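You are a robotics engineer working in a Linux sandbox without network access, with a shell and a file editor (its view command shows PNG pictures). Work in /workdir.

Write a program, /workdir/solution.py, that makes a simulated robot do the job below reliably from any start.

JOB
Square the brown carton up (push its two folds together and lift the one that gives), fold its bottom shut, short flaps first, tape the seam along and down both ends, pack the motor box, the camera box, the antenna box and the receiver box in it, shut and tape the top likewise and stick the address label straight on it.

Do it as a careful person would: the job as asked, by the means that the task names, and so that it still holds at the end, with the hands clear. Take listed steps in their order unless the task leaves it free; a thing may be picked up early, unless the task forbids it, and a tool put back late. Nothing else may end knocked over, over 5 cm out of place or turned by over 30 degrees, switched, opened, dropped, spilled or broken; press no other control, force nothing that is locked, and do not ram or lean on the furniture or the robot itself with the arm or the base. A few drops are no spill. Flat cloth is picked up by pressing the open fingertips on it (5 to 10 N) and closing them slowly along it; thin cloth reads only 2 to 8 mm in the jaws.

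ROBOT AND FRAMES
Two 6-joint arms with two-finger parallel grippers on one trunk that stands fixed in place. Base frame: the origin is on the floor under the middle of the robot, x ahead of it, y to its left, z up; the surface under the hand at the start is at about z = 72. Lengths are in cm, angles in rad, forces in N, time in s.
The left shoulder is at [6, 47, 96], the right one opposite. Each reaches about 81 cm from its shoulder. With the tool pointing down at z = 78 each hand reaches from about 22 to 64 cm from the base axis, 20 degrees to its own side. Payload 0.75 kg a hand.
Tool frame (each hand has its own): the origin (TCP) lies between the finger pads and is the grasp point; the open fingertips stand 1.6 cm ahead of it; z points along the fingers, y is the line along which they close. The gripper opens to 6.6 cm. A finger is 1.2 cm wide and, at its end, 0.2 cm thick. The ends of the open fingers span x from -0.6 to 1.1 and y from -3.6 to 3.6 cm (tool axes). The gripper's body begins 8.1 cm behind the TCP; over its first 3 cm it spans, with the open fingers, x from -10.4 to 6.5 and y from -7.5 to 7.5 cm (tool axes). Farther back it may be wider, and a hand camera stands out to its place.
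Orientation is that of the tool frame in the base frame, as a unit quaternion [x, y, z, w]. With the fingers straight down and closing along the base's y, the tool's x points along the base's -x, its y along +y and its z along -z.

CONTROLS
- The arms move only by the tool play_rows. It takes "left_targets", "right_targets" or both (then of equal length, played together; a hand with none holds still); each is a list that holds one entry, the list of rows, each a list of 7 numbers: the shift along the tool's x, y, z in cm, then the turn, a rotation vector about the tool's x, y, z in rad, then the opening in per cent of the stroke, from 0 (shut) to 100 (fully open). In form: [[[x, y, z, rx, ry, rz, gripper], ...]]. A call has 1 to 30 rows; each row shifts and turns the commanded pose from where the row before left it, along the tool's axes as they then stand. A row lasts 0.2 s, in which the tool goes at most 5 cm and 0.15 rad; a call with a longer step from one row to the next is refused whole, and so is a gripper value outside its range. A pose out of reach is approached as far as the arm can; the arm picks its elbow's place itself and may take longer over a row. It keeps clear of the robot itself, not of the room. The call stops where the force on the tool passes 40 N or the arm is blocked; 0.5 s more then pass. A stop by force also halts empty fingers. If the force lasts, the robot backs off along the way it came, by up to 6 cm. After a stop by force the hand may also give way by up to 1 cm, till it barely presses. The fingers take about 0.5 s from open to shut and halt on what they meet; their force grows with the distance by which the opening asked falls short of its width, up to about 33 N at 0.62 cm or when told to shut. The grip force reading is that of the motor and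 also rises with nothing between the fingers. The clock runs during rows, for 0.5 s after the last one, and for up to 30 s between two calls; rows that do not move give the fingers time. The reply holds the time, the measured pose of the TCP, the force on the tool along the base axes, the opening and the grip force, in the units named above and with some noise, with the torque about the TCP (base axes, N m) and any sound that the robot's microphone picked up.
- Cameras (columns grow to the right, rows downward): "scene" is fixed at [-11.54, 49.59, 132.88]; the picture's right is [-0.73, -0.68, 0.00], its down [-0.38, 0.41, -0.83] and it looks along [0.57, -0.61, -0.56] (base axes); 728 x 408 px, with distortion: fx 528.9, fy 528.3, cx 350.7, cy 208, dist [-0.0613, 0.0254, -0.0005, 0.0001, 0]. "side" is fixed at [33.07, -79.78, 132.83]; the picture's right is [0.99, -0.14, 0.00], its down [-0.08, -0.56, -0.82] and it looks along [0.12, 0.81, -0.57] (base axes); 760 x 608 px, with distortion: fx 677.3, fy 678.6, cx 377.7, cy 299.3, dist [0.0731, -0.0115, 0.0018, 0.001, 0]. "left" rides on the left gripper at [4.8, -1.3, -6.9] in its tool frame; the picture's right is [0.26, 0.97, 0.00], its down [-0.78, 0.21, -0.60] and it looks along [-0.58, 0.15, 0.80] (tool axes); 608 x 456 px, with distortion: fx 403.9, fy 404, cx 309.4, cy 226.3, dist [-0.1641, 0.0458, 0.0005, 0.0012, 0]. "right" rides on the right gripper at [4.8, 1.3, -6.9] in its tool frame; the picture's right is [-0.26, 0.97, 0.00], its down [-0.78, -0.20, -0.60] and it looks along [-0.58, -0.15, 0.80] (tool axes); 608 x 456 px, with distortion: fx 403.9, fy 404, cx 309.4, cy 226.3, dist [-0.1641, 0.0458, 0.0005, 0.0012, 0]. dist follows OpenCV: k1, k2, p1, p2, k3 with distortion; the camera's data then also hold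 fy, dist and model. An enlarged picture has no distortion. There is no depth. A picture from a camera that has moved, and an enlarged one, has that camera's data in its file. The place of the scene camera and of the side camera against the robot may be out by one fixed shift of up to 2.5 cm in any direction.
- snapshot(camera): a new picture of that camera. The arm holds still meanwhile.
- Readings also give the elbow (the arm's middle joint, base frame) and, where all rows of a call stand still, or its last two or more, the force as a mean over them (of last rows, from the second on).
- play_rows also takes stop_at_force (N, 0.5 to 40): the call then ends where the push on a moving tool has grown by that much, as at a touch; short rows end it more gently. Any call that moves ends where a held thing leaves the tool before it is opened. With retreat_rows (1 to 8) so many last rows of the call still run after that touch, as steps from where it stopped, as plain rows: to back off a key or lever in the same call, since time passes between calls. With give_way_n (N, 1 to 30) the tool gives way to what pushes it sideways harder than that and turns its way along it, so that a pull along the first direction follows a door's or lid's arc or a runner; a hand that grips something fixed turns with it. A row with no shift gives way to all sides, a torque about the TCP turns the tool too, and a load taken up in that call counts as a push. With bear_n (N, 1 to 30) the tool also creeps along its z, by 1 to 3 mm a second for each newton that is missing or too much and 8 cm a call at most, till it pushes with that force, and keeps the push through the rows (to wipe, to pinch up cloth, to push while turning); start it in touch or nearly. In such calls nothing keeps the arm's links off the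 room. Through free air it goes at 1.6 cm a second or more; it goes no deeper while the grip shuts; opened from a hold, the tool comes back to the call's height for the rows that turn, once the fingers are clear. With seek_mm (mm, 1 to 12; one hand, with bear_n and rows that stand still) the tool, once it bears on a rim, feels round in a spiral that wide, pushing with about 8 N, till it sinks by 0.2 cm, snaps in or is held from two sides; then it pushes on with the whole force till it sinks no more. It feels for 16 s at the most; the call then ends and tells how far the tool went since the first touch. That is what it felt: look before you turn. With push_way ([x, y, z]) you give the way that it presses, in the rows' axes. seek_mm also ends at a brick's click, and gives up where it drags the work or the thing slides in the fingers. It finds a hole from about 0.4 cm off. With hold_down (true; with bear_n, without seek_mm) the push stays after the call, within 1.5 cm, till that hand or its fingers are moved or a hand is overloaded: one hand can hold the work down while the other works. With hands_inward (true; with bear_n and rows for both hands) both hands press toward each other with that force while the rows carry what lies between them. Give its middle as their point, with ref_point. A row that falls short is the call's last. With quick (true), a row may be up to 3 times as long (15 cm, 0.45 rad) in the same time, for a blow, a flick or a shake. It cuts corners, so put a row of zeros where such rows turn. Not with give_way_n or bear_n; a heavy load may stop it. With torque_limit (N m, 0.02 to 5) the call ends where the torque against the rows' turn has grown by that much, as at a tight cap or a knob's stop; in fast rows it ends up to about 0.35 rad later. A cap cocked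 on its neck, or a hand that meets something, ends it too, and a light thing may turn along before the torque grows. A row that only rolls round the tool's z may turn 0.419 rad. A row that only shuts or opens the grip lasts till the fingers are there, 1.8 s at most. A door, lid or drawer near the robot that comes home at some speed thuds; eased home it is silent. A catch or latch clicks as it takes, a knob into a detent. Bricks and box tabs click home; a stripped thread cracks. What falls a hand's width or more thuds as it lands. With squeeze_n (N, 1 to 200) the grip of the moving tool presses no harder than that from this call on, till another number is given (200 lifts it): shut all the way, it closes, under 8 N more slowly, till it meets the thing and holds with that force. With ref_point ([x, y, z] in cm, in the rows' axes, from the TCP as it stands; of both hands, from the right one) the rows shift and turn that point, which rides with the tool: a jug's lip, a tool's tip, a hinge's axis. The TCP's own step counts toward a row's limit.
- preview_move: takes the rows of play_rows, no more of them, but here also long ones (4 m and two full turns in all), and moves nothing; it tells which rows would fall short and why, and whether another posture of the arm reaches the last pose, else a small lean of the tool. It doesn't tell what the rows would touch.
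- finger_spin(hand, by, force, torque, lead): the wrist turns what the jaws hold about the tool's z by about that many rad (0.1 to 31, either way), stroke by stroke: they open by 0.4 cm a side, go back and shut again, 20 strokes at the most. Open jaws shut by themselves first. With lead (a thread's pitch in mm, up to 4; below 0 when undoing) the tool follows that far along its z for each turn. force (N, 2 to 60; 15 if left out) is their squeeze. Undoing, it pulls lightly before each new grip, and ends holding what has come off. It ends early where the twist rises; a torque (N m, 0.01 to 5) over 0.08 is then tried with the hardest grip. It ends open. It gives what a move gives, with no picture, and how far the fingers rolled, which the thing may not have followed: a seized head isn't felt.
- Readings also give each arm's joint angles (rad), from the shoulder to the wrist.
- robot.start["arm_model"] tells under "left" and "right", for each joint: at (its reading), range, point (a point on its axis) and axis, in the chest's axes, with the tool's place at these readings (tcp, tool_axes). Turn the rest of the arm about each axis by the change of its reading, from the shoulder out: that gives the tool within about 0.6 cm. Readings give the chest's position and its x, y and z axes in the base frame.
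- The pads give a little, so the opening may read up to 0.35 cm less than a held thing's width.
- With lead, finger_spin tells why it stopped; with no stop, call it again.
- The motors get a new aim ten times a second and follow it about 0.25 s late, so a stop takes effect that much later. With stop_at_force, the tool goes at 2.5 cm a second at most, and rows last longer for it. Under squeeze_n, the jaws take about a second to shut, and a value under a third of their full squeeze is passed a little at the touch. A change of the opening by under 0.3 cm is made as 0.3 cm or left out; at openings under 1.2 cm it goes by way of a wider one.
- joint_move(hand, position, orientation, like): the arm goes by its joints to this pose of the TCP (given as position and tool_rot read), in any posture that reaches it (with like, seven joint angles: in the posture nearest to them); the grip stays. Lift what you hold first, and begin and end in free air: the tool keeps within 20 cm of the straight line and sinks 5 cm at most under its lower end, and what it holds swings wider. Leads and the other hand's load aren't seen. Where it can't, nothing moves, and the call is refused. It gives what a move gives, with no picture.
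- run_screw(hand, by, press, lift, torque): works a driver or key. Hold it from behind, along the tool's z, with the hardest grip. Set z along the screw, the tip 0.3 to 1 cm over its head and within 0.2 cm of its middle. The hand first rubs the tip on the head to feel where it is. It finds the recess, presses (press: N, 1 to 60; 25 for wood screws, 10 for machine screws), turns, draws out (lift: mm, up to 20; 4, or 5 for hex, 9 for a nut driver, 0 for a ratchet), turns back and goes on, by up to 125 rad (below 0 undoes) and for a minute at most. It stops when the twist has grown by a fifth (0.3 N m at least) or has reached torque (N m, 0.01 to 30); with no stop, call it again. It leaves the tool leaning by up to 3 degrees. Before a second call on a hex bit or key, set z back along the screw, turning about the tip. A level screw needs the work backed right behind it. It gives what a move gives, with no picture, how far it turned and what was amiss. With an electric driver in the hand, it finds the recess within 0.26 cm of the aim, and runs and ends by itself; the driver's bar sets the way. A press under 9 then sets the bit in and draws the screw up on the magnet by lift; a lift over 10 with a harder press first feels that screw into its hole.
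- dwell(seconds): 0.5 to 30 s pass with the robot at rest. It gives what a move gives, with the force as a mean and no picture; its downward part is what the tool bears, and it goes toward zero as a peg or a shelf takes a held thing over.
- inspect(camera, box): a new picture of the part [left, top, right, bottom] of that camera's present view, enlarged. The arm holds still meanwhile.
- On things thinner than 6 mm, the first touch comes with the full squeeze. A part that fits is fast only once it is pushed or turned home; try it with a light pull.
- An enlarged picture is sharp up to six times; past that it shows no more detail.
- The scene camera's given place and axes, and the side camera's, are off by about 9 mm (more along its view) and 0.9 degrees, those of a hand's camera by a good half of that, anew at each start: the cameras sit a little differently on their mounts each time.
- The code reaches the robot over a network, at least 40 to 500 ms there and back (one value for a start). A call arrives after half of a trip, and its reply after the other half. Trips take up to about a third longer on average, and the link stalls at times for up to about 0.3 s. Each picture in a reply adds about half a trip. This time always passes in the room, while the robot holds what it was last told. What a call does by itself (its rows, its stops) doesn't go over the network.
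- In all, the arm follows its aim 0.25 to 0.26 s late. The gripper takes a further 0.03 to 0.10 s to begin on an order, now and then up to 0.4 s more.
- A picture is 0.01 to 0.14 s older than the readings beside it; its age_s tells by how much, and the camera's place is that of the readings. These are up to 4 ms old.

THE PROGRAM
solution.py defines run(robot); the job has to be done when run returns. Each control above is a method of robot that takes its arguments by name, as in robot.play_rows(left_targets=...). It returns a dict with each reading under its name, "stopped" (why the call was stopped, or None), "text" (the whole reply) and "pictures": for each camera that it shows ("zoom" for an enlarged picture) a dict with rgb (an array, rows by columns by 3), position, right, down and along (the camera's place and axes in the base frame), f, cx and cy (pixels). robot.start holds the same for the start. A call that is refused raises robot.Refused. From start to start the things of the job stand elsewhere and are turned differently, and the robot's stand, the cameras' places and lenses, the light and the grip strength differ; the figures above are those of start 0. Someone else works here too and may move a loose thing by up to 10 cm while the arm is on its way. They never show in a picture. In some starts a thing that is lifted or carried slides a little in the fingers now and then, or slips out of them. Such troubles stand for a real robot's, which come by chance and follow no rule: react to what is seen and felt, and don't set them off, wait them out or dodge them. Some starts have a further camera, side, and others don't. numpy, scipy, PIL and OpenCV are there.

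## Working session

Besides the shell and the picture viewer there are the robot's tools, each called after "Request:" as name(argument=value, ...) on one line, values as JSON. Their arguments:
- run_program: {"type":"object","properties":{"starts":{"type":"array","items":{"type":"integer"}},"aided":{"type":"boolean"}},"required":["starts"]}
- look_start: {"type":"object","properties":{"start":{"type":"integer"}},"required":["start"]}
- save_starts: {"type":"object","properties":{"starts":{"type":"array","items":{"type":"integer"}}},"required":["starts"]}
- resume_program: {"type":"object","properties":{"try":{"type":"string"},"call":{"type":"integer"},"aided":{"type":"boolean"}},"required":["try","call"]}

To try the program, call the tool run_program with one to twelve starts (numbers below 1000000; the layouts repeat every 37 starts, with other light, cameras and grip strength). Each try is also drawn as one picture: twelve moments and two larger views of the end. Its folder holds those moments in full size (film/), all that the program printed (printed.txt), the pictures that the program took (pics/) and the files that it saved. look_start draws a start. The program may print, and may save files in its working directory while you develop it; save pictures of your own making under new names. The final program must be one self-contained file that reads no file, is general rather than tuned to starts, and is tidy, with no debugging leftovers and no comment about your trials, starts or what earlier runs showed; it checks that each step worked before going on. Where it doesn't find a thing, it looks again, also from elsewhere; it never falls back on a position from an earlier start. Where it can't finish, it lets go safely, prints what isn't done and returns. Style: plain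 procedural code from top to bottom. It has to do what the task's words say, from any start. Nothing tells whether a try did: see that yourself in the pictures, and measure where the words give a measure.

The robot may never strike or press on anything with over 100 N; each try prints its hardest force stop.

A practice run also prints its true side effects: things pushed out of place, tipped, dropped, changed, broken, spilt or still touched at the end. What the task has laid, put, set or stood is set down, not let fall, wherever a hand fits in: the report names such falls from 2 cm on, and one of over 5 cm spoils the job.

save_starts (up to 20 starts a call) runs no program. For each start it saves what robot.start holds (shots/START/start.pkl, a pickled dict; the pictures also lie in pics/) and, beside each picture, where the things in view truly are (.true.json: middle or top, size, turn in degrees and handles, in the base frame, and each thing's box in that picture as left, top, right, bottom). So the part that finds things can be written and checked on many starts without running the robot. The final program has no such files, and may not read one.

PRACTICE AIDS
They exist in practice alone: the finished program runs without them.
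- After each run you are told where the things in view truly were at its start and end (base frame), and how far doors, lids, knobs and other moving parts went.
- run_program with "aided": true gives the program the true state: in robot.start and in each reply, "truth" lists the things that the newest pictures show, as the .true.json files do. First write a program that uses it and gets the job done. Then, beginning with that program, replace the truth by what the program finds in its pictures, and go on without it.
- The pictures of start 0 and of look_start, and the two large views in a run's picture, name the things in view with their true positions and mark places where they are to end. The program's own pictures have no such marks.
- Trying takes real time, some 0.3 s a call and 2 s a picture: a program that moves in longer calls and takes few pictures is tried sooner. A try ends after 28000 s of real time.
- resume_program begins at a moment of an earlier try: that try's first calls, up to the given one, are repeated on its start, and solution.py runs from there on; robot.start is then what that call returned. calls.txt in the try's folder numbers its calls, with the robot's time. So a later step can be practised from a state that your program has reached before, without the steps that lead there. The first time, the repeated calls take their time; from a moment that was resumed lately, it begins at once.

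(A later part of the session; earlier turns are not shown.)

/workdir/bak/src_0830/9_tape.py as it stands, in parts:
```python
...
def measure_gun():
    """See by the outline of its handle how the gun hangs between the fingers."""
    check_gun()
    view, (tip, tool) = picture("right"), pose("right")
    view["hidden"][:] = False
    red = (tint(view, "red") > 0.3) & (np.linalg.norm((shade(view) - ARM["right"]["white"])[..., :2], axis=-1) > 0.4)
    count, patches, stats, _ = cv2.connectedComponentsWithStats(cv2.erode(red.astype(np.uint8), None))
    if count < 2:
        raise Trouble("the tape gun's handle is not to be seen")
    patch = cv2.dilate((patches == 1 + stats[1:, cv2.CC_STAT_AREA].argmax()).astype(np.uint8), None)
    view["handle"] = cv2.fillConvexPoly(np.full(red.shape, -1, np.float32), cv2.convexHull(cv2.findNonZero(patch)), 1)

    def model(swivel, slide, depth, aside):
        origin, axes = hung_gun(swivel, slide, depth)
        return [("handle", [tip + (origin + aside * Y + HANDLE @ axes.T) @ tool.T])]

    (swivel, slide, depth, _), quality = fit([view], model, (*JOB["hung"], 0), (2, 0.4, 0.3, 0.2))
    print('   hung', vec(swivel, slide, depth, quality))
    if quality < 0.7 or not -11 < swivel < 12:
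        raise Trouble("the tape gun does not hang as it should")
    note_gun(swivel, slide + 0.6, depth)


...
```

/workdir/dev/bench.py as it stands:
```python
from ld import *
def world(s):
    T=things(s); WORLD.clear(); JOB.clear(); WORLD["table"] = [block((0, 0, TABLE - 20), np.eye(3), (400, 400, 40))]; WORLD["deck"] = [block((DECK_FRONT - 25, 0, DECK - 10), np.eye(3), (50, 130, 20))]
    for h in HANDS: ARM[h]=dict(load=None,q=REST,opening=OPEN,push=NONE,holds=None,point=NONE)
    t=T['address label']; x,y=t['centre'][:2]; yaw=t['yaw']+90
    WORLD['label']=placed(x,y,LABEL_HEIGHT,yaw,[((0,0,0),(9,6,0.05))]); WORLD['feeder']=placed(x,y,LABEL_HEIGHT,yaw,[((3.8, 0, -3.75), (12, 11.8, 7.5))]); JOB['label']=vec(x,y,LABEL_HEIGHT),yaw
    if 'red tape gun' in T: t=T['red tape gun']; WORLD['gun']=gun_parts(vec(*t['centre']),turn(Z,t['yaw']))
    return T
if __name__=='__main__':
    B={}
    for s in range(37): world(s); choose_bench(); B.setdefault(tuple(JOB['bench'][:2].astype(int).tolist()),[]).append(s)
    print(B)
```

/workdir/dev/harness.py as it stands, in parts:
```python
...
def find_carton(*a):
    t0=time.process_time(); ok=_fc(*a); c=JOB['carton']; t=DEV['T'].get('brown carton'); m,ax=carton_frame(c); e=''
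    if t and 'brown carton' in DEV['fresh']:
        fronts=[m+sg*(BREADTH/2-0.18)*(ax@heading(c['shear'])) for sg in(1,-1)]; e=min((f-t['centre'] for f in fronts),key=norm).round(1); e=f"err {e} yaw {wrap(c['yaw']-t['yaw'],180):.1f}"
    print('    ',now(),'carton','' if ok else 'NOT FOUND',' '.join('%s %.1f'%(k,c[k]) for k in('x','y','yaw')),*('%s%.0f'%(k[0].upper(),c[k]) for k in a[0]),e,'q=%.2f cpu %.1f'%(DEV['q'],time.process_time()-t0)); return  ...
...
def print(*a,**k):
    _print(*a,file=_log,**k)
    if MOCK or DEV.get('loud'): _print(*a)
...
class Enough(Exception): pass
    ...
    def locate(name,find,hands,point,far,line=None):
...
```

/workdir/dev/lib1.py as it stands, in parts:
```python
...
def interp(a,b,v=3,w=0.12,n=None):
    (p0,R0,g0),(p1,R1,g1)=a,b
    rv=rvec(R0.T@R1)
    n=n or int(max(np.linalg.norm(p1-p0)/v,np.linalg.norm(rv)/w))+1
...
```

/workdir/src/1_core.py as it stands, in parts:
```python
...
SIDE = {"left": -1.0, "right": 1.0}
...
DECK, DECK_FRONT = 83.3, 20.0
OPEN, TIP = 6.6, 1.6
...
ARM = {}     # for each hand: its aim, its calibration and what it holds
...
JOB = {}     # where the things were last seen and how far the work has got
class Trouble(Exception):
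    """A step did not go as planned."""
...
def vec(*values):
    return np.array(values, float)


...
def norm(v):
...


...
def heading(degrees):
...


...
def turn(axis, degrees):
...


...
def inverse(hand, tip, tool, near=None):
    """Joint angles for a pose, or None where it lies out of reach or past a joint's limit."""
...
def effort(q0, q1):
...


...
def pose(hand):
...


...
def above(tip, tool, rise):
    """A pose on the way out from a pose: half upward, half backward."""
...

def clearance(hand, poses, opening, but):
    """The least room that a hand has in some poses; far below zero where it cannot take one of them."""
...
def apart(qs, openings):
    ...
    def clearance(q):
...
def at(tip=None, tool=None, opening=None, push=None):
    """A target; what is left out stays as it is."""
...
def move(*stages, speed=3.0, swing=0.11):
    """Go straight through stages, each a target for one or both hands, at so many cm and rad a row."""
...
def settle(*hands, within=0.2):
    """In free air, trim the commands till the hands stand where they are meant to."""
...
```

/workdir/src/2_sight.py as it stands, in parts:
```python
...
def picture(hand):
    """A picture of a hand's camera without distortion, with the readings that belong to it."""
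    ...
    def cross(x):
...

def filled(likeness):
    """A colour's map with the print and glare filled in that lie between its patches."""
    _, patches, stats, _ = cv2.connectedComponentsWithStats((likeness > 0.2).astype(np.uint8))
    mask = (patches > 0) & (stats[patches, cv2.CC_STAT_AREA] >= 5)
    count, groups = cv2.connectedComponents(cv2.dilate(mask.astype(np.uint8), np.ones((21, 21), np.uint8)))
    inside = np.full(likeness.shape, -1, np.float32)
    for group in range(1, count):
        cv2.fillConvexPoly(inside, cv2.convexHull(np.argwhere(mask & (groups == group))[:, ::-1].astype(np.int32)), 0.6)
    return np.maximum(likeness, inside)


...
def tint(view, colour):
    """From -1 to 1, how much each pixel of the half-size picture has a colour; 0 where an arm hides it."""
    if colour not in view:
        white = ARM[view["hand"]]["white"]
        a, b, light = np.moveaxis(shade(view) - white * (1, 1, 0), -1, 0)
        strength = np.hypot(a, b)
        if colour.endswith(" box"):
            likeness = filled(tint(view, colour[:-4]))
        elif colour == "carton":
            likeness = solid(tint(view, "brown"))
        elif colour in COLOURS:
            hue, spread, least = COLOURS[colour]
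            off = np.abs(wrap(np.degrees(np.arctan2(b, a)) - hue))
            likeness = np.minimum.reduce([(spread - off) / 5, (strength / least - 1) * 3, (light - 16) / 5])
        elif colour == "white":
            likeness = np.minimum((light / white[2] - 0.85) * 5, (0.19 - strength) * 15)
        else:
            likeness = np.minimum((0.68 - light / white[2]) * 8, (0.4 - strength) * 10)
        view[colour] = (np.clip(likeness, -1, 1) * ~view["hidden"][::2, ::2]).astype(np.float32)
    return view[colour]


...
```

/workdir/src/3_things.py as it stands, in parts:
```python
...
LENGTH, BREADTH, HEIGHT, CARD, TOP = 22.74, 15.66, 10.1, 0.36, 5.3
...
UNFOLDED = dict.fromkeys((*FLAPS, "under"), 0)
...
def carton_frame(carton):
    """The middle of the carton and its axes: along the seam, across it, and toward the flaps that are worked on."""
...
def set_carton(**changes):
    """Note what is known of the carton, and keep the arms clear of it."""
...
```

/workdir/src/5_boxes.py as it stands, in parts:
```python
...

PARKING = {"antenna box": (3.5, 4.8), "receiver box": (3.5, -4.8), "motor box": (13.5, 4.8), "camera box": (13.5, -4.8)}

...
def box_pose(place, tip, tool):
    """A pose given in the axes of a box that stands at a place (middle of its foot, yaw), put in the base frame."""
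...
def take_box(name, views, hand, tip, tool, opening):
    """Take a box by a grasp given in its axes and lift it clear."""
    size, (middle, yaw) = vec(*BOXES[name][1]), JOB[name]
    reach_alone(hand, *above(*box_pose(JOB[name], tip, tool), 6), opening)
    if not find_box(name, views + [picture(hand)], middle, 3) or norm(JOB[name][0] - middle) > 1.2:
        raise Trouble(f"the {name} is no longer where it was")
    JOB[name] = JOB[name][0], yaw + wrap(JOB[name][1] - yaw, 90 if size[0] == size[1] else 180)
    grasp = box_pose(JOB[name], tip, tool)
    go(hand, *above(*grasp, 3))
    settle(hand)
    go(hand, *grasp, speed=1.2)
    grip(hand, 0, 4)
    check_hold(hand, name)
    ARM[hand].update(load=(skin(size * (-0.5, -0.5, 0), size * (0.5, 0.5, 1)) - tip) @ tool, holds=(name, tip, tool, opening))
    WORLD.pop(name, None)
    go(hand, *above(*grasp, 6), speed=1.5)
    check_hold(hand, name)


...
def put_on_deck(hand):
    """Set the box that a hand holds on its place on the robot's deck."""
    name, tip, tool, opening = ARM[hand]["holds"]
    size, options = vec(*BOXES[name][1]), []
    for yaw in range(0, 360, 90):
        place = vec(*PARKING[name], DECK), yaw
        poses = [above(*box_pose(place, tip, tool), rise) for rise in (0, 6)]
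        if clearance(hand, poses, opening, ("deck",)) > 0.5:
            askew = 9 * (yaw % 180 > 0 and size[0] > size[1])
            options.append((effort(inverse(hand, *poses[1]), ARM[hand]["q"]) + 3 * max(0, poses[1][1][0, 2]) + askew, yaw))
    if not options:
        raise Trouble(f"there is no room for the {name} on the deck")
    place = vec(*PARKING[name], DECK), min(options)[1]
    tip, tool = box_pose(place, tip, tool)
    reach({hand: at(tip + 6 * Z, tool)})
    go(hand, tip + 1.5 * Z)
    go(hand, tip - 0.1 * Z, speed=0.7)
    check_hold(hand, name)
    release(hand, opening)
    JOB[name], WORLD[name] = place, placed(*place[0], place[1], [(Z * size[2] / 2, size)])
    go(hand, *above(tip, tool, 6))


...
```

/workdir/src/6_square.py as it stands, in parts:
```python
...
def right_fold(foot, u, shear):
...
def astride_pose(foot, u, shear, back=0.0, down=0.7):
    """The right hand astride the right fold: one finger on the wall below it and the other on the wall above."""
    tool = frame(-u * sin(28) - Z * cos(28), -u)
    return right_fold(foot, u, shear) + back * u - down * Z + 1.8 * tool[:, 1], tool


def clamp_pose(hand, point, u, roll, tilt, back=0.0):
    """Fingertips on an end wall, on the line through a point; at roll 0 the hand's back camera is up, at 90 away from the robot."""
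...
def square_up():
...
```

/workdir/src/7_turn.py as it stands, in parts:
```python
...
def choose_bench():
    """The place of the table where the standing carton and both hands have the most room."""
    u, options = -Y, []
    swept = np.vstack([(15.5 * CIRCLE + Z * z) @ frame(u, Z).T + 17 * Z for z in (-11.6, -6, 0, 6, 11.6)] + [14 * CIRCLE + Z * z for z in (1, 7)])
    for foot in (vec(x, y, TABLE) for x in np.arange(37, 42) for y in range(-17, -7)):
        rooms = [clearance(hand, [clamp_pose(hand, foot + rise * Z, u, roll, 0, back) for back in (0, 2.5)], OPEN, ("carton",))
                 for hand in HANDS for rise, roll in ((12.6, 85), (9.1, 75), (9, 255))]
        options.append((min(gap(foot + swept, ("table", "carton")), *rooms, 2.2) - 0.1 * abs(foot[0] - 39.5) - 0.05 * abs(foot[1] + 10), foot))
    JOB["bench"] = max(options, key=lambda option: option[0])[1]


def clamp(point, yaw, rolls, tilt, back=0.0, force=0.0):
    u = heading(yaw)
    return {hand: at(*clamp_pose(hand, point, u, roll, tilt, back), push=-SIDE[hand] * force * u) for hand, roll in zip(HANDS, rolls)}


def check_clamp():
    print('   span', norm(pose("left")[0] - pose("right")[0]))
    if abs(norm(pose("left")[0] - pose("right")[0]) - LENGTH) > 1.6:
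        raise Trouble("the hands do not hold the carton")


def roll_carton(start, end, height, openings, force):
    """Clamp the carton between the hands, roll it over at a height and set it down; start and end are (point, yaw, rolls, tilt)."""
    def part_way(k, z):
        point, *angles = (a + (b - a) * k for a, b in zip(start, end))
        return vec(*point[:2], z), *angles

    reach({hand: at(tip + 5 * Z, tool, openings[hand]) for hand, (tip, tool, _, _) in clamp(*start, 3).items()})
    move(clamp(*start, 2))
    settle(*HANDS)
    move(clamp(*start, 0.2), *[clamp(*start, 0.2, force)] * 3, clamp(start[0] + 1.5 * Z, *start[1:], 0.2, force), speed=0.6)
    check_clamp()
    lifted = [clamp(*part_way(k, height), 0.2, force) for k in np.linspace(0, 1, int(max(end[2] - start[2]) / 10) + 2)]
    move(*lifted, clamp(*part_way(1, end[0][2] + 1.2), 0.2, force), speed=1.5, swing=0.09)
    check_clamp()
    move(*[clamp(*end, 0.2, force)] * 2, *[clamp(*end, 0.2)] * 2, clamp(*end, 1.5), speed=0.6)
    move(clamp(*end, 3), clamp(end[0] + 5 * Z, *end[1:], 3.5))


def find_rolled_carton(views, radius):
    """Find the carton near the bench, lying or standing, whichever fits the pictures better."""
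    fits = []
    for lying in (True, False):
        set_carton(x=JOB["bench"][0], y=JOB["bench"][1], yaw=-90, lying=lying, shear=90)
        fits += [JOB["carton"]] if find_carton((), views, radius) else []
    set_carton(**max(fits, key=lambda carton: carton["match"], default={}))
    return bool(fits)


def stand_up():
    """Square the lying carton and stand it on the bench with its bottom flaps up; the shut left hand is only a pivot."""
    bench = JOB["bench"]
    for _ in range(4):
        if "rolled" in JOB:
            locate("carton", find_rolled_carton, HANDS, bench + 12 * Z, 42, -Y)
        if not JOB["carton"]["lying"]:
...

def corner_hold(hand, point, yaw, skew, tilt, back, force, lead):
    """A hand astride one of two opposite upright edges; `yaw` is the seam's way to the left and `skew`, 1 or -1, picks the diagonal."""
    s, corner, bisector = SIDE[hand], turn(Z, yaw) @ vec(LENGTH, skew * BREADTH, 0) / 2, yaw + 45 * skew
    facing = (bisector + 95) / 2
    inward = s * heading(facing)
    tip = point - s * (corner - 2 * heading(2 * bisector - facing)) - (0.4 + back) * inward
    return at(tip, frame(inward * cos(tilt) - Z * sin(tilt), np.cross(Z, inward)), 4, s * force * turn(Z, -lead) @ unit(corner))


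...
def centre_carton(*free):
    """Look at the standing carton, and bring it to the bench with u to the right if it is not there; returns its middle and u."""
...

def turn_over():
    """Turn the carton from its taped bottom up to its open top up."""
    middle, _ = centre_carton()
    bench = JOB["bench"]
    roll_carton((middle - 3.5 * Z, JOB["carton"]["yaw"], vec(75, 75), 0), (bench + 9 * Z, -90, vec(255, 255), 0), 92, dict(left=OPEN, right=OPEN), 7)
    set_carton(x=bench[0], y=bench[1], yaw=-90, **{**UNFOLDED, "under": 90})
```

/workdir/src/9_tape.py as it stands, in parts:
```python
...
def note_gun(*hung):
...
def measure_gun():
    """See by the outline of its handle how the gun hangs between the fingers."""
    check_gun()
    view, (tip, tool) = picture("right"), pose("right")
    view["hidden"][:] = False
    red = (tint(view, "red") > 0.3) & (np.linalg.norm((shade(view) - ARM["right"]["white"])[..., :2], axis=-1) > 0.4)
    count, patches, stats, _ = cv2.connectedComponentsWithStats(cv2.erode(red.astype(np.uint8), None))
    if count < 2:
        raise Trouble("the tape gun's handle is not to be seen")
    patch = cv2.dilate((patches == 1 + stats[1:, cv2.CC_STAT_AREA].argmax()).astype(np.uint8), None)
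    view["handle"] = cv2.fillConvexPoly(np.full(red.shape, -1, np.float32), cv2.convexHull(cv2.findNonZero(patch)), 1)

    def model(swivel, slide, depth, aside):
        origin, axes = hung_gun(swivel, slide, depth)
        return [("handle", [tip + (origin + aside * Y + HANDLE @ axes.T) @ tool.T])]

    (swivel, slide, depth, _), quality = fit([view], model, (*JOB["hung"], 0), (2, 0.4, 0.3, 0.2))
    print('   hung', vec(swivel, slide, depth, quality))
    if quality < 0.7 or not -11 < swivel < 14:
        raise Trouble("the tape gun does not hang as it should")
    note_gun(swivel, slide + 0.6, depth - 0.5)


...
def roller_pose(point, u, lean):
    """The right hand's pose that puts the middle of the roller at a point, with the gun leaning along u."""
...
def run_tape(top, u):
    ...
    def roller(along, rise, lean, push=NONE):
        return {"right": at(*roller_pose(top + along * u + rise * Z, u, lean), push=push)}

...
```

```bash
cd /workdir; cat dev/tp; for s in 10 17 23 24 27 28; do echo -n "$s: "; grep -E "^  (down|edge|tab) t=" runs/124_start$s/log.txt | sed -E 's/.*(down|edge|tab) t=.*uvz \[ *([-0-9.]+) +([-0-9.]+) +([-0-9.]+) *\].*off model \[ *([-0-9.]+) .*/\1 \3 (\5)/' | tr '\n' ' ' | sed 's/down/| /g; s/edge//g; s/tab//g'; echo; done; grep -h -B1 "^   hung" runs/124_start27/log.txt | cut -c1-150 | head -20
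```

```text
#!/usr/bin/env python3
import sys,re,glob
for pat in sys.argv[1:]:
  for f in sorted(glob.glob(f'/workdir/runs/{pat}*/log.txt')):
    out=[];cur=None
    for l in open(f):
        l=l.strip()
        if l.startswith('CHECKPOINT'): step=l.split()[1]
        if l.startswith('hung'): cur=[f.split('/')[3][4:],step[-1],re.sub(' +',' ',l[5:])]; out.append(cur); continue
        if cur is None: continue
        m=re.search('heard: (.*)',l)
        if m: cur.append(''.join(w.strip()[0].upper() for w in m[1].split(',')))
        m=re.match(r'(down|edge|leant|over|w2|tab|up|again|off) t=.*uvz \[(.*?)\].*off model \[(.*?)\]',l)
        if m: cur.append(m[1][:2]+('(%s|%s)'%(' '.join(m[2].split()),m[3].split()[0]) if m[1]=='down' else ''))
        m=re.match(r'contrast \[(.*?)\]',l)
        if m and cur[-1]!='x': cur.append('+' if min(map(float,m[1].split() or [0]))>.045 else 'x')
        if l.startswith('CHECKPOINT'): cur=None
    for o in out: print(' '.join(o).replace('+ ','+'))
10: |  0.1 (0.6)  -0.3 (0.5)  -0. (0.8) |  -0.6 (0.7)  -0.5 (0.6)  0.6 (0.2) 
17: |  0.3 (0.3)  0.5 (0.1)  1.3 (-0.1) |  -1.1 (0.9)  -1.2 (0.8)  -0.6 (0.3) |  -0.8 (1.)  -0.2 (0.8)  1.1 (0.3) |  -0.4 (0.6)  -0.3 (0.6)  0.8 (0.6) 
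23: |  -0.8 (1.5)  -0.2 (1.4)  0.4 (1.) |  -1.6 (1.1)  -1.7 (1.5)  -0.3 (0.7) |  -0.6 (0.9)  -0.5 (1.1)  -0.4 (1.2) |  -0.6 (1.3)  -0.2 (1.4)  0.3 (1.4) |  -0.5 (0.7)  -0.5 (1.5)  0.5 (1.1) 
24: |  0.9 (0.)  0.7 (0.3)  0.9 (0.4) |  -0.3 (0.1)  -0.1 (-0.)  -0.1 (0.8) 
27: |  -0.9 (1.5)  -1.4 (1.8)  -0.7 (2.) |  -1.5 (1.5)  -1.7 (1.6)  -0.5 (1.7) |  -1.8 (1.8)  -1.7 (2.)  -0.4 (1.7) |  -0.9 (0.9)  -1.1 (1.4)  -0.4 (1.4) |  0.1 (0.6)  0.6 (0.8)  1.5 (1.1) |  0.2 (0.7)  0.3 (1.)  1. (1.3) 
28: |  -0.4 (1.4)  -0.5 (1.5)  0.5 (1.3) |  -1.6 (1.7)  -1.4 (1.7)  -0.2 (1.3) |  -1.6 (1.2)  -1.3 (1.3)  -0.3 (1.) |  -0.5 (1.4)  -0.4 (1.5)  0.7 (1.1) |  -1. (1.7)  -1. (1.8)  -0.3 (1.3) 
     716.3 gun err [ 0.8 -0. ] yaw 0.3 q=0.90 cpu 0.3 
   hung [7.91 0.66 0.74 0.86]
--
     908.6 gun err [0.8 0.1] yaw 0.7 q=0.90 cpu 0.3 
   hung [2.17 0.3  0.59 0.9 ]
--
     1022.5 gun err [0.6 0. ] yaw 0.1 q=0.88 cpu 0.3 
   hung [7.08 0.73 0.8  0.81]
--
     1131.9 gun err [0.8 0.1] yaw 0.7 q=0.90 cpu 0.2 
   hung [1.37 0.05 0.89 0.91]
--
     1574.1 gun err [ 0.8 -0. ] yaw -0.1 q=0.89 cpu 0.3 
   hung [0.91 0.01 1.29 0.9 ]
--
     1744.5 gun err [0.8 0. ] yaw 0.8 q=0.90 cpu 0.2 
   hung [ 0.85 -0.01  1.23  0.9 ]
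```

```bash
cd /workdir/dev; cat vw.py | head -30; cat t3.py; grep -n "motor box\|TROUBLE" ../runs/124_start24/log.txt | cut -c1-140 | head -12
```

```text
from ld import *
import os
def load(f):
    d=pickle.load(open(f,'rb')); d['rgb']=cv2.imdecode(d['jpg'],1); d['hidden']=np.unpackbits(d['hid']).reshape(456,608)>0; d.setdefault('arms',{h:(d['q'][h],d['w'][h]) for h in HANDS}); return d
def start_of(run): return int(run.rstrip('/').split('start')[-1])
def surveyed(run,redo=False):
    run='/workdir/runs/'+run; V=[load(f) for f in sorted(glob.glob(run+'/view_*.pkl'))][:16]
    c=pickle.load(open(run+'/ck_survey.pkl','rb')); ARM.update(c['ARM']); LINK['reply']=c['reply']; WORLD.clear()
    if redo or not os.path.exists(run+'/cal.pkl'):
        P=calibrate(V); pickle.dump((P,{h:(ARM[h]['offset'],ARM[h]['mount'],ARM[h]['white']) for h in HANDS}),open(run+'/cal.pkl','wb'))
    P,cal=pickle.load(open(run+'/cal.pkl','rb'))
    for h in HANDS: ARM[h]['offset'],ARM[h]['mount'],ARM[h]['white']=cal[h]
    for v in V: place(v,*cal[v['hand']][:2]); hide_arms(v,14)
    T=dict(c['T']); T.update({k:v for k,v in things(start_of(run)%37).items() if k not in T})
    return V,P,T
def tblock(t): return block(t['centre'],turn(Z,t['yaw']),t['size'])
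def outline(im,v,pts,col=(0,255,0)):
    if ((pts-v['eye'])@v['axes'][:,2]).min()<1: return
    cv2.polylines(im,[cv2.convexHull(np.round(project(v,pts)*8).astype(np.int32))],True,col,1,cv2.LINE_AA,3)
def sheet(ims,n,w=480,f='/workdir/v/a.jpg'):
    ims=[cv2.resize(i,(w,int(w*ims[0].shape[0]/ims[0].shape[1])),interpolation=cv2.INTER_AREA) for i in ims]; ims+=[ims[0]*0]*(-len(ims)%n)
    cv2.imwrite(f,np.vstack([np.hstack(ims[i:i+n]) for i in range(0,len(ims),n)])[...,::-1],[cv2.IMWRITE_JPEG_QUALITY,90])
RUNS=[os.path.basename(os.path.dirname(f)) for f in sorted(glob.glob('/workdir/runs/*/ck_survey.pkl'))]
from vw import *
ims=[]
def close(run,n,name):
    fs=[f for f in sorted(glob.glob(f'/workdir/runs/{run}/view_*.pkl')) if int(f[-8:-4])<=n][-2:]; V=[load(f) for f in fs]; v=V[-1]; ARM.update(v['ARM']); JOB.update(v['job']); WORLD.update(v['WORLD'])
    t=v['truth'][name]; print(run,n,JOB[name],t['centre'],t['yaw'],t.get('tilt'))
    for w in V:
        im=w['rgb'].copy(); outline(im,w,corners(tblock(t))); outline(im,w,corners(WORLD[name][0]),(255,0,255)); ims.append(im); ims.append(cv2.cvtColor(cv2.resize(((tint(w,BOXES[name][0])+1)*127).astype(np.uint8),(608,456)),cv2.COLOR_GRAY2RGB))
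    print(find_box(name,V,JOB[name][0],3),JOB[name])
close('124_start24',491,'motor box'); close('124_start24',43,'motor box'); close('124_start23',63,'motor box')
sheet(ims,4,320)
5:     33.9 motor box err [-0.2  0. ] yaw -0.2 q=0.66 cpu 0.7 
13:     85.8 motor box err [-0.1  0.3] yaw 3.5 q=0.48 cpu 0.1 
14:     89.2 find_box motor box NOT FOUND q=0.12
15:TROUBLE 89.2 call 43 park_box:1150 > take_box:1095 the motor box is no longer where it was
18:park box: the motor box is no longer where it was
19:     97.4 motor box err [0.1 0.3] yaw 0.9 q=0.54 cpu 0.1 
20:     101.9 motor box err [-0.2  0.2] yaw -0.1 q=0.67 cpu 0.2 
132:     882.6 motor box err [-0.1  0. ] yaw 0.4 q=0.77 cpu 0.1 
133:     886.7 motor box err [-0.  -0.3] yaw 0.5 q=0.77 cpu 0.1 
135:TROUBLE 900.0 call 456 pack_box:1789 > settle:2242 > settle:511 > play:2220 > play:376 stopped in row 1 (right hand): the force on the t
145:     954.4 motor box err [-0.1  0. ] yaw -0.4 q=0.75 cpu 0.2 
146:     958.1 find_box motor box NOT FOUND q=0.07
```

```bash
cd /workdir; python3 - <<'E'
import re
def sub(f,a,b):
    s=open(f).read(); assert s.count(a)==1,(f,a,s.count(a)); open(f,'w').write(s.replace(a,b))
f='src/2_sight.py'
sub(f,'''def filled(likeness):
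    """A colour's map with the print and glare filled in that lie between its patches."""''','''def filled(likeness, span):
    """A colour's map with the print and glare filled in that lie between patches less than a span of pixels apart."""''')
sub(f,'np.ones((21, 21), np.uint8)','np.ones((span, span), np.uint8)')
sub(f,'likeness = filled(tint(view, colour[:-4]))','likeness = filled(tint(view, colour[:-4]), 51 if "close" in view else 21)')
f='src/5_boxes.py'
sub(f,'views + [picture(hand)], middle, 3)','views + [dict(picture(hand), close=True)], middle, 3)')
sub(f,'''PARKING = {"antenna box": (3.5, 4.8), "receiver box": (3.5, -4.8), "motor box": (13.5, 4.8), "camera box": (13.5, -4.8)}''',
'''PARKING = [vec(x, y, DECK) for x in (3.5, 13.5) for y in (4.8, -4.8, -14.4)]''')
sub(f,'''    """Set the box that a hand holds on its place on the robot's deck."""''','''    """Set the box that a hand holds on the robot's deck; the back row is filled first, to leave room for a hand that leans."""''')
sub(f,'''    for yaw in range(0, 360, 90):
        place = vec(*PARKING[name], DECK), yaw
        poses = [above(*box_pose(place, tip, tool), rise) for rise in (0, 6)]
        if clearance(hand, poses, opening, ("deck",)) > 0.5:
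            askew = 9 * (yaw % 180 > 0 and size[0] > size[1])
            options.append((effort(inverse(hand, *poses[1]), ARM[hand]["q"]) + 3 * max(0, poses[1][1][0, 2]) + askew, yaw))
''','''    for (rank, middle), yaw in itertools.product(enumerate(PARKING), range(0, 360, 45)):
        poses = [above(*box_pose((middle, yaw), tip, tool), rise) for rise in (0, 6)]
        if clearance(hand, poses, opening, ("deck",)) > 0.7:
            askew = 20 * (yaw % 90 > 0) + 4 * (yaw % 180 > 0 and size[0] > size[1])
            options.append((effort(inverse(hand, *poses[1]), ARM[hand]["q"]) + 3 * max(0, poses[1][1][0, 2]) + askew + 5 * rank, (middle, yaw)))
''')
sub(f,'place = vec(*PARKING[name], DECK), min(options)[1]','place = min(options, key=lambda option: option[0])[1]')
f='src/6_square.py'
sub(f,'''    return right_fold(foot, u, shear) + back * u - down * Z + 1.8 * tool[:, 1], tool''',
'''    return right_fold(foot, u, shear) + back * u - down * Z + tool @ vec(0, 1.8, np.interp(shear, (60, 90), (1, 0))), tool''')
f='src/9_tape.py'
sub(f,'note_gun(swivel, slide + 0.6, depth - 0.5)','note_gun(swivel, slide + 0.6, depth)')
sub(f,'''        return {"right": at(*roller_pose(top + along * u + rise * Z, u, lean), push=push)}''',
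'''        across = np.interp(rise, (-1.8, 0.6), (-0.7, 0)) * np.cross(Z, u)
        return {"right": at(*roller_pose(top + along * u + across + rise * Z, u, lean), push=push)}''')
s=open('src/7_turn.py').read()
a=s.index('def clamp(point'); b=s.index('def corner_hold')
s=s[:a]+'''def check_clamp():
    print('   span', norm(pose("left")[0] - pose("right")[0]))
    if abs(norm(pose("left")[0] - pose("right")[0]) - LENGTH) > 1.6:
        raise Trouble("the hands do not hold the carton")


def roll_carton(angle, **changes):
    """Clamp the carton by its end walls, roll it by an angle and set it on the bench; the shut left hand is only a pivot."""
    carton = JOB["carton"]
    rolled = {**carton, **changes, **dict(x=JOB["bench"][0], y=JOB["bench"][1], yaw=-90, lying=False, shear=90)}
    offset, force = (vec(0.8, 0, 0.7), 10) if rolled["under"] else (vec(0.8, 0, 0), 8)
    start, end = carton_frame(carton)[0] + turn(Y, -angle) @ offset, carton_frame(rolled)[0] + offset
    shares, openings = np.linspace(0, 1, angle // 10 + 1), dict(left=0, right=OPEN)

    def hold(hand, way, k, height=None, back=0.2):
        (roll, *tilts), point = way, start + k * (end - start)
        point[2] = height or point[2]
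        return clamp_pose(hand, point, heading(carton["yaw"] - k * (carton["yaw"] + 90)), roll + k * (angle + 3), np.interp(k, (0, 1), tilts), back)

    def merit(hand, way):
        ends = [[hold(hand, way, k), hold(hand, way, k, back=3), hold(hand, way, k, point[2] + 5, 3)] for k, point in enumerate((start, end))]
        rooms = [clearance(hand, poses, openings[hand], ("carton",)) for poses in (*ends, [hold(hand, way, k, 90) for k in shares[::3]])]
        return min(*rooms, 2.5) - 0.004 * abs(way[0] - 12) - 0.01 * (abs(way[1] - 7) + abs(way[2]))

    def stage(*place, pushing=0, **named):
        u = heading(carton["yaw"] - place[0] * (carton["yaw"] + 90))
        return {hand: at(*hold(hand, ways[hand], *place, **named), openings[hand], -SIDE[hand] * pushing * u) for hand in HANDS}

    options = list(itertools.product((12, -10, 30, 50, 70), (7, 22, -12), (0, -20, -35, -45)))
    ways = {hand: max(options, key=partial(merit, hand)) for hand in HANDS}
    print('   ways', ways, [merit(hand, ways[hand]) for hand in HANDS])
    if min(merit(hand, ways[hand]) for hand in HANDS) < -1.5:
        raise Trouble("the hands have no room to roll the carton")
    reach(stage(0, start[2] + 5, 3))
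    move(stage(0, back=2))
    settle(*HANDS)
    move(stage(0), *[stage(0, pushing=force)] * 3, stage(0, start[2] + 1.5, pushing=force), speed=0.6)
    check_clamp()
    set_carton(**rolled)
    JOB["rolled"] = True
    move(*[stage(k, 90, pushing=force) for k in shares], stage(1, end[2] + 1.2, pushing=force), speed=1.5, swing=0.09)
    check_clamp()
    move(*[stage(1, pushing=force)] * 2, *[stage(1)] * 2, stage(1, back=1.5), speed=0.6)
    move(stage(1, back=3), stage(1, end[2] + 5, 3.5))


def find_rolled_carton(views, radius):
    """Find the carton near the bench, lying or standing, whichever fits the pictures better."""
    fits = []
    for lying in (False, True):
        set_carton(x=JOB["bench"][0], y=JOB["bench"][1], yaw=-90, lying=lying, shear=90)
        fits += [JOB["carton"]] if find_carton((), views, radius) and abs(JOB["carton"]["yaw"] + 90) < 45 else []
    print('   lying', [(carton["lying"], carton["match"]) for carton in fits])
    set_carton(**max(fits, key=lambda carton: carton["match"], default={}))
    return bool(fits)


def stand_up():
    """Stand the carton on the bench with the flaps up that are to be folded next; one that is not yet taped is squared first."""
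    for _ in range(4):
        if "rolled" in JOB:
            locate("carton", find_rolled_carton, HANDS, JOB["bench"] + 12 * Z, 42, -Y)
        if not JOB["carton"]["lying"]:
            return
        if not JOB["carton"]["under"]:
            square_up()
        roll_carton(90)
    raise Trouble("the carton does not roll over")


'''+s[b:]
a=s.index('def turn_over')
s=s[:a]+'''def turn_over():
    """Turn the carton from its taped bottom up to its open top up."""
    if not JOB["carton"]["under"]:
        centre_carton()
        roll_carton(180, **{**UNFOLDED, "under": 90})
    stand_up()
'''
s=s.replace('''        rooms = [clearance(hand, [clamp_pose(hand, foot + rise * Z, u, roll, 0, back) for back in (0, 2.5)], OPEN, ("carton",))
                 for hand in HANDS for rise, roll in ((12.6, 85), (9.1, 75), (9, 255))]''','''        rooms = [clearance(hand, [clamp_pose(hand, foot + rise * Z, u, *angles, back) for back in (0, 2.5)], OPEN, ("carton",))
                 for hand in HANDS for rise, *angles in ((12.6, 85, 0), (9.1, 75, 0), (6, 213, -40))]''')
open('src/7_turn.py','w').write(s)
E
cd dev; python3 bench.py; cat > t3.py <<'E'
from bench import *
import io,contextlib
def reach(t): raise StopIteration
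for s in range(37):
    world(s); choose_bench(); b=JOB['bench']; out=[]
    for st,a,ch in ((dict(lying=True),90,{}),(dict(lying=False,near=60,far=60,left=90,right=90),180,{**UNFOLDED,'under':90}),(dict(lying=True,under=90),90,{})):
        JOB.pop('carton',0); set_carton(**{**dict(x=b[0],y=b[1] if a==180 or 'under' in st else -18,yaw=-90,shear=90),**UNFOLDED,**st}); o=io.StringIO(); t=time.time()
        with contextlib.redirect_stdout(o):
            try: roll_carton(a,**ch)
            except (StopIteration,Trouble): pass
        out.append(re.sub(r"np.float64|'left': |'right': |ways| |(?<=\.\d)\d+",'',o.getvalue().strip()))
    print(s,b[:2],*out,'%.1f'%(time.time()-t))
E
python3 t3.py
```

```text
{(38, -10): [0, 11, 15, 35], (39, -10): [1, 4, 5, 6, 8, 9, 16, 17, 18, 19, 21, 22, 25, 28, 29, 32, 33, 34], (38, -17): [2, 10], (37, -10): [3, 23, 30, 31], (37, -17): [7, 20], (37, -16): [12, 26], (37, -15): [13], (37, -12): [14], (38, -14): [24], (40, -17): [27], (39, -16): [36]}Traceback (most recent call last):
  File "/workdir/dev/t3.py", line 9, in <module>
    try: roll_carton(a,**ch)
         ~~~~~~~~~~~^^^^^^^^
  File "/workdir/src/7_turn.py", line 47, in roll_carton
    reach(stage(0, start[2] + 5, 3))
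    ~~~~~^^^^^^^^^^^^^^^^^^^^^^^^^^^
  File "/workdir/src/1_core.py", line 492, in reach
    travel({hand: (inverse(hand, tip, tool), ARM[hand]["opening"] if opening is None else opening)
    ~~~~~~^^^^^^^^^^^^^^^^^^^^^^^^^^^^^^^^^^^^^^^^^^^^^^^^^^^^^^^^^^^^^^^^^^^^^^^^^^^^^^^^^^^^^^^^
            for hand, (tip, tool, opening, _) in targets.items()})
            ^^^^^^^^^^^^^^^^^^^^^^^^^^^^^^^^^^^^^^^^^^^^^^^^^^^^^^
  File "/workdir/src/1_core.py", line 481, in travel
    play(tracks, most=18)
    ~~~~^^^^^^^^^^^^^^^^^
  File "/workdir/src/1_core.py", line 360, in play
    rows = {hand + "_targets": [[row(hand, *track[min(k, len(track) - 1)]) for k in steps]] for hand, track in tracks.items()}
                                 ~~~^^^^^^^^^^^^^^^^^^^^^^^^^^^^^^^^^^^^^^
  File "/workdir/src/1_core.py", line 340, in row
    arm["way"] = np.clip(arm["way"] + (q - arm["q"]) / 0.002, -1, 1)
                         ~~~^^^^^^^
KeyError: 'way'
```

```bash
cd /workdir/dev; sed -i 's/^def reach(t): raise StopIteration/import ld\ndef _r(t): raise StopIteration\nld.reach=_r/' t3.py; python3 t3.py
```

```text
0 [ 38. -10.] {(-10,7,0),(12,7,0)}[2.4,2.5] {(50,7,-35),(12,7,-35)}[(1.7),2.1] {(30,7,-35),(30,7,-35)}[2.0,2.0] 0.9
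1 [ 39. -10.] {(-10,7,0),(12,7,0)}[2.4,2.5] {(30,7,-35),(12,7,-35)}[2.0,2.1] {(30,7,-35),(30,7,-35)}[2.0,2.0] 0.5
2 [ 38. -17.] {(-10,7,0),(12,7,0)}[2.4,2.5] {(12,7,0),(12,7,-35)}[-99.0,2.1] {(50,7,-35),(30,7,-35)}[1.9,2.0] 0.5
3 [ 37. -10.] {(-10,7,0),(12,7,0)}[2.4,2.5] {(12,7,-35),(12,7,-35)}[2.1,2.1] {(30,7,-35),(30,7,-35)}[2.0,2.0] 0.5
4 [ 39. -10.] {(12,7,0),(12,7,0)}[2.5,2.5] {(30,7,-35),(12,7,-35)}[2.0,2.1] {(30,7,-35),(30,7,-35)}[2.0,2.0] 0.5
5 [ 39. -10.] {(12,7,0),(12,7,0)}[2.5,2.5] {(30,7,-35),(12,7,-35)}[2.0,2.1] {(30,7,-35),(30,7,-35)}[2.0,2.0] 0.5
6 [ 39. -10.] {(12,7,0),(12,7,0)}[2.5,2.5] {(30,7,-35),(12,7,-35)}[2.0,2.1] {(30,7,-35),(30,7,-35)}[2.0,2.0] 0.6
7 [ 37. -17.] {(-10,7,0),(12,7,0)}[2.4,2.5] {(50,7,-35),(12,7,-35)}[(1.5),2.1] {(50,7,-35),(30,7,-35)}[1.9,2.0] 0.5
8 [ 39. -10.] {(12,7,0),(12,7,0)}[2.5,2.5] {(30,7,-35),(12,7,-35)}[2.0,2.1] {(30,7,-35),(30,7,-35)}[2.0,2.0] 0.5
9 [ 39. -10.] {(-10,7,0),(12,7,0)}[2.4,2.5] {(30,7,-35),(12,7,-35)}[2.0,2.1] {(30,7,-35),(30,7,-35)}[2.0,2.0] 0.5
10 [ 38. -17.] {(-10,7,0),(12,7,0)}[2.4,2.5] {(12,7,0),(12,7,-35)}[-99.0,2.1] {(50,7,-35),(30,7,-35)}[1.9,2.0] 0.5
11 [ 38. -10.] {(-10,7,0),(12,7,0)}[2.4,2.5] {(50,7,-35),(12,7,-35)}[(1.3),2.1] {(30,7,-35),(30,7,-35)}[2.0,2.0] 0.5
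12 [ 37. -16.] {(-10,7,0),(12,7,0)}[2.4,2.5] {(50,7,-35),(12,7,-35)}[(0.1),2.1] {(50,7,-35),(30,7,-35)}[1.9,2.0] 0.5
13 [ 37. -15.] {(-10,7,0),(12,7,0)}[2.4,2.5] {(50,7,-35),(12,7,-35)}[(-0.3),2.1] {(50,7,-35),(30,7,-35)}[1.9,2.0] 0.6
14 [ 37. -12.] {(-10,7,0),(12,7,0)}[2.4,2.5] {(30,22,-35),(12,7,-35)}[(0.8),2.1] {(50,7,-35),(30,7,-35)}[1.9,2.0] 0.6
15 [ 38. -10.] {(-10,7,0),(12,7,0)}[2.4,2.5] {(50,7,-35),(12,7,-35)}[(1.3),2.1] {(30,7,-35),(30,7,-35)}[2.0,2.0] 0.6
16 [ 39. -10.] {(12,7,0),(12,7,0)}[2.5,2.5] {(30,7,-35),(12,7,-35)}[2.0,2.1] {(30,7,-35),(30,7,-35)}[2.0,2.0] 0.5
17 [ 39. -10.] {(-10,7,0),(12,7,0)}[2.4,2.5] {(30,7,-35),(12,7,-35)}[2.0,2.1] {(30,7,-35),(30,7,-35)}[2.0,2.0] 0.5
18 [ 39. -10.] {(-10,7,0),(12,7,0)}[2.4,2.5] {(30,7,-35),(12,7,-35)}[2.0,2.1] {(30,7,-35),(30,7,-35)}[2.0,2.0] 0.6
19 [ 39. -10.] {(-10,7,0),(12,7,0)}[2.4,2.5] {(50,7,-35),(12,7,-35)}[(1.8),2.1] {(30,7,-35),(30,7,-35)}[2.0,2.0] 0.6
20 [ 37. -17.] {(-10,7,0),(12,7,0)}[2.4,2.5] {(50,7,-35),(12,7,-35)}[(-0.3),2.1] {(50,7,-35),(30,7,-35)}[1.9,2.0] 0.5
21 [ 39. -10.] {(12,7,0),(12,7,0)}[2.5,2.5] {(30,7,-35),(12,7,-35)}[2.0,2.1] {(30,7,-35),(30,7,-35)}[2.0,2.0] 0.5
22 [ 39. -10.] {(12,7,0),(12,7,0)}[2.5,2.5] {(30,7,-35),(12,7,-35)}[2.0,2.1] {(30,7,-35),(30,7,-35)}[2.0,2.0] 0.6
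23 [ 37. -10.] {(-10,7,0),(12,7,0)}[2.4,2.5] {(12,7,-35),(12,7,-35)}[(1.0),2.1] {(30,-12,-35),(30,7,-35)}[(1.1),2.0] 0.5
24 [ 38. -14.] {(-10,7,0),(12,7,0)}[2.4,2.5] {(30,22,-35),(12,7,-35)}[1.9,2.1] {(50,7,-35),(30,7,-35)}[1.9,2.0] 0.6
25 [ 39. -10.] {(12,7,0),(12,7,0)}[2.5,2.5] {(30,7,-35),(12,7,-35)}[(2.0),2.1] {(30,7,-35),(30,7,-35)}[2.0,2.0] 0.5
26 [ 37. -16.] {(-10,7,0),(12,7,0)}[2.4,2.5] {(50,7,-35),(12,7,-35)}[(1.2),2.1] {(50,7,-35),(30,7,-35)}[1.9,2.0] 0.5
27 [ 40. -17.] {(-10,22,-20),(12,7,0)}[(1.6),2.5] {(12,7,0),(12,7,-35)}[-99.0,2.1] {(50,7,-35),(30,7,-35)}[(-2.7),2.0] 0.7
28 [ 39. -10.] {(12,7,0),(12,7,0)}[2.5,2.5] {(30,7,-35),(12,7,-35)}[2.0,2.1] {(30,7,-35),(30,7,-35)}[2.0,2.0] 0.5
29 [ 39. -10.] {(12,7,0),(12,7,0)}[2.5,2.5] {(30,7,-35),(12,7,-35)}[2.0,2.1] {(30,7,-35),(30,7,-35)}[2.0,2.0] 0.7
30 [ 37. -10.] {(-10,7,0),(12,7,0)}[2.4,2.5] {(12,7,-35),(12,7,-35)}[2.1,2.1] {(30,7,-35),(30,7,-35)}[2.0,2.0] 0.5
31 [ 37. -10.] {(-10,7,0),(12,7,0)}[2.4,2.5] {(12,7,-35),(12,7,-35)}[2.1,2.1] {(30,7,-35),(30,7,-35)}[2.0,2.0] 0.5
32 [ 39. -10.] {(12,7,0),(12,7,0)}[2.5,2.5] {(30,7,-35),(12,7,-35)}[2.0,2.1] {(30,7,-35),(30,7,-35)}[2.0,2.0] 0.5
33 [ 39. -10.] {(-10,7,0),(12,7,0)}[2.4,2.5] {(50,7,-35),(12,7,-35)}[(1.7),2.1] {(30,7,-35),(30,7,-35)}[2.0,2.0] 0.6
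34 [ 39. -10.] {(12,7,0),(12,7,0)}[2.5,2.5] {(30,7,-35),(12,7,-35)}[2.0,2.1] {(30,7,-35),(30,7,-35)}[2.0,2.0] 0.7
35 [ 38. -10.] {(-10,7,0),(12,7,0)}[2.4,2.5] {(30,7,-35),(12,7,-35)}[2.0,2.1] {(30,7,-35),(30,7,-35)}[2.0,2.0] 0.6
36 [ 39. -16.] {(-10,7,0),(12,7,0)}[2.4,2.5] {(12,7,0),(12,7,-35)}[-99.0,2.1] {(50,7,-35),(30,7,-35)}[1.9,2.0] 0.5
```

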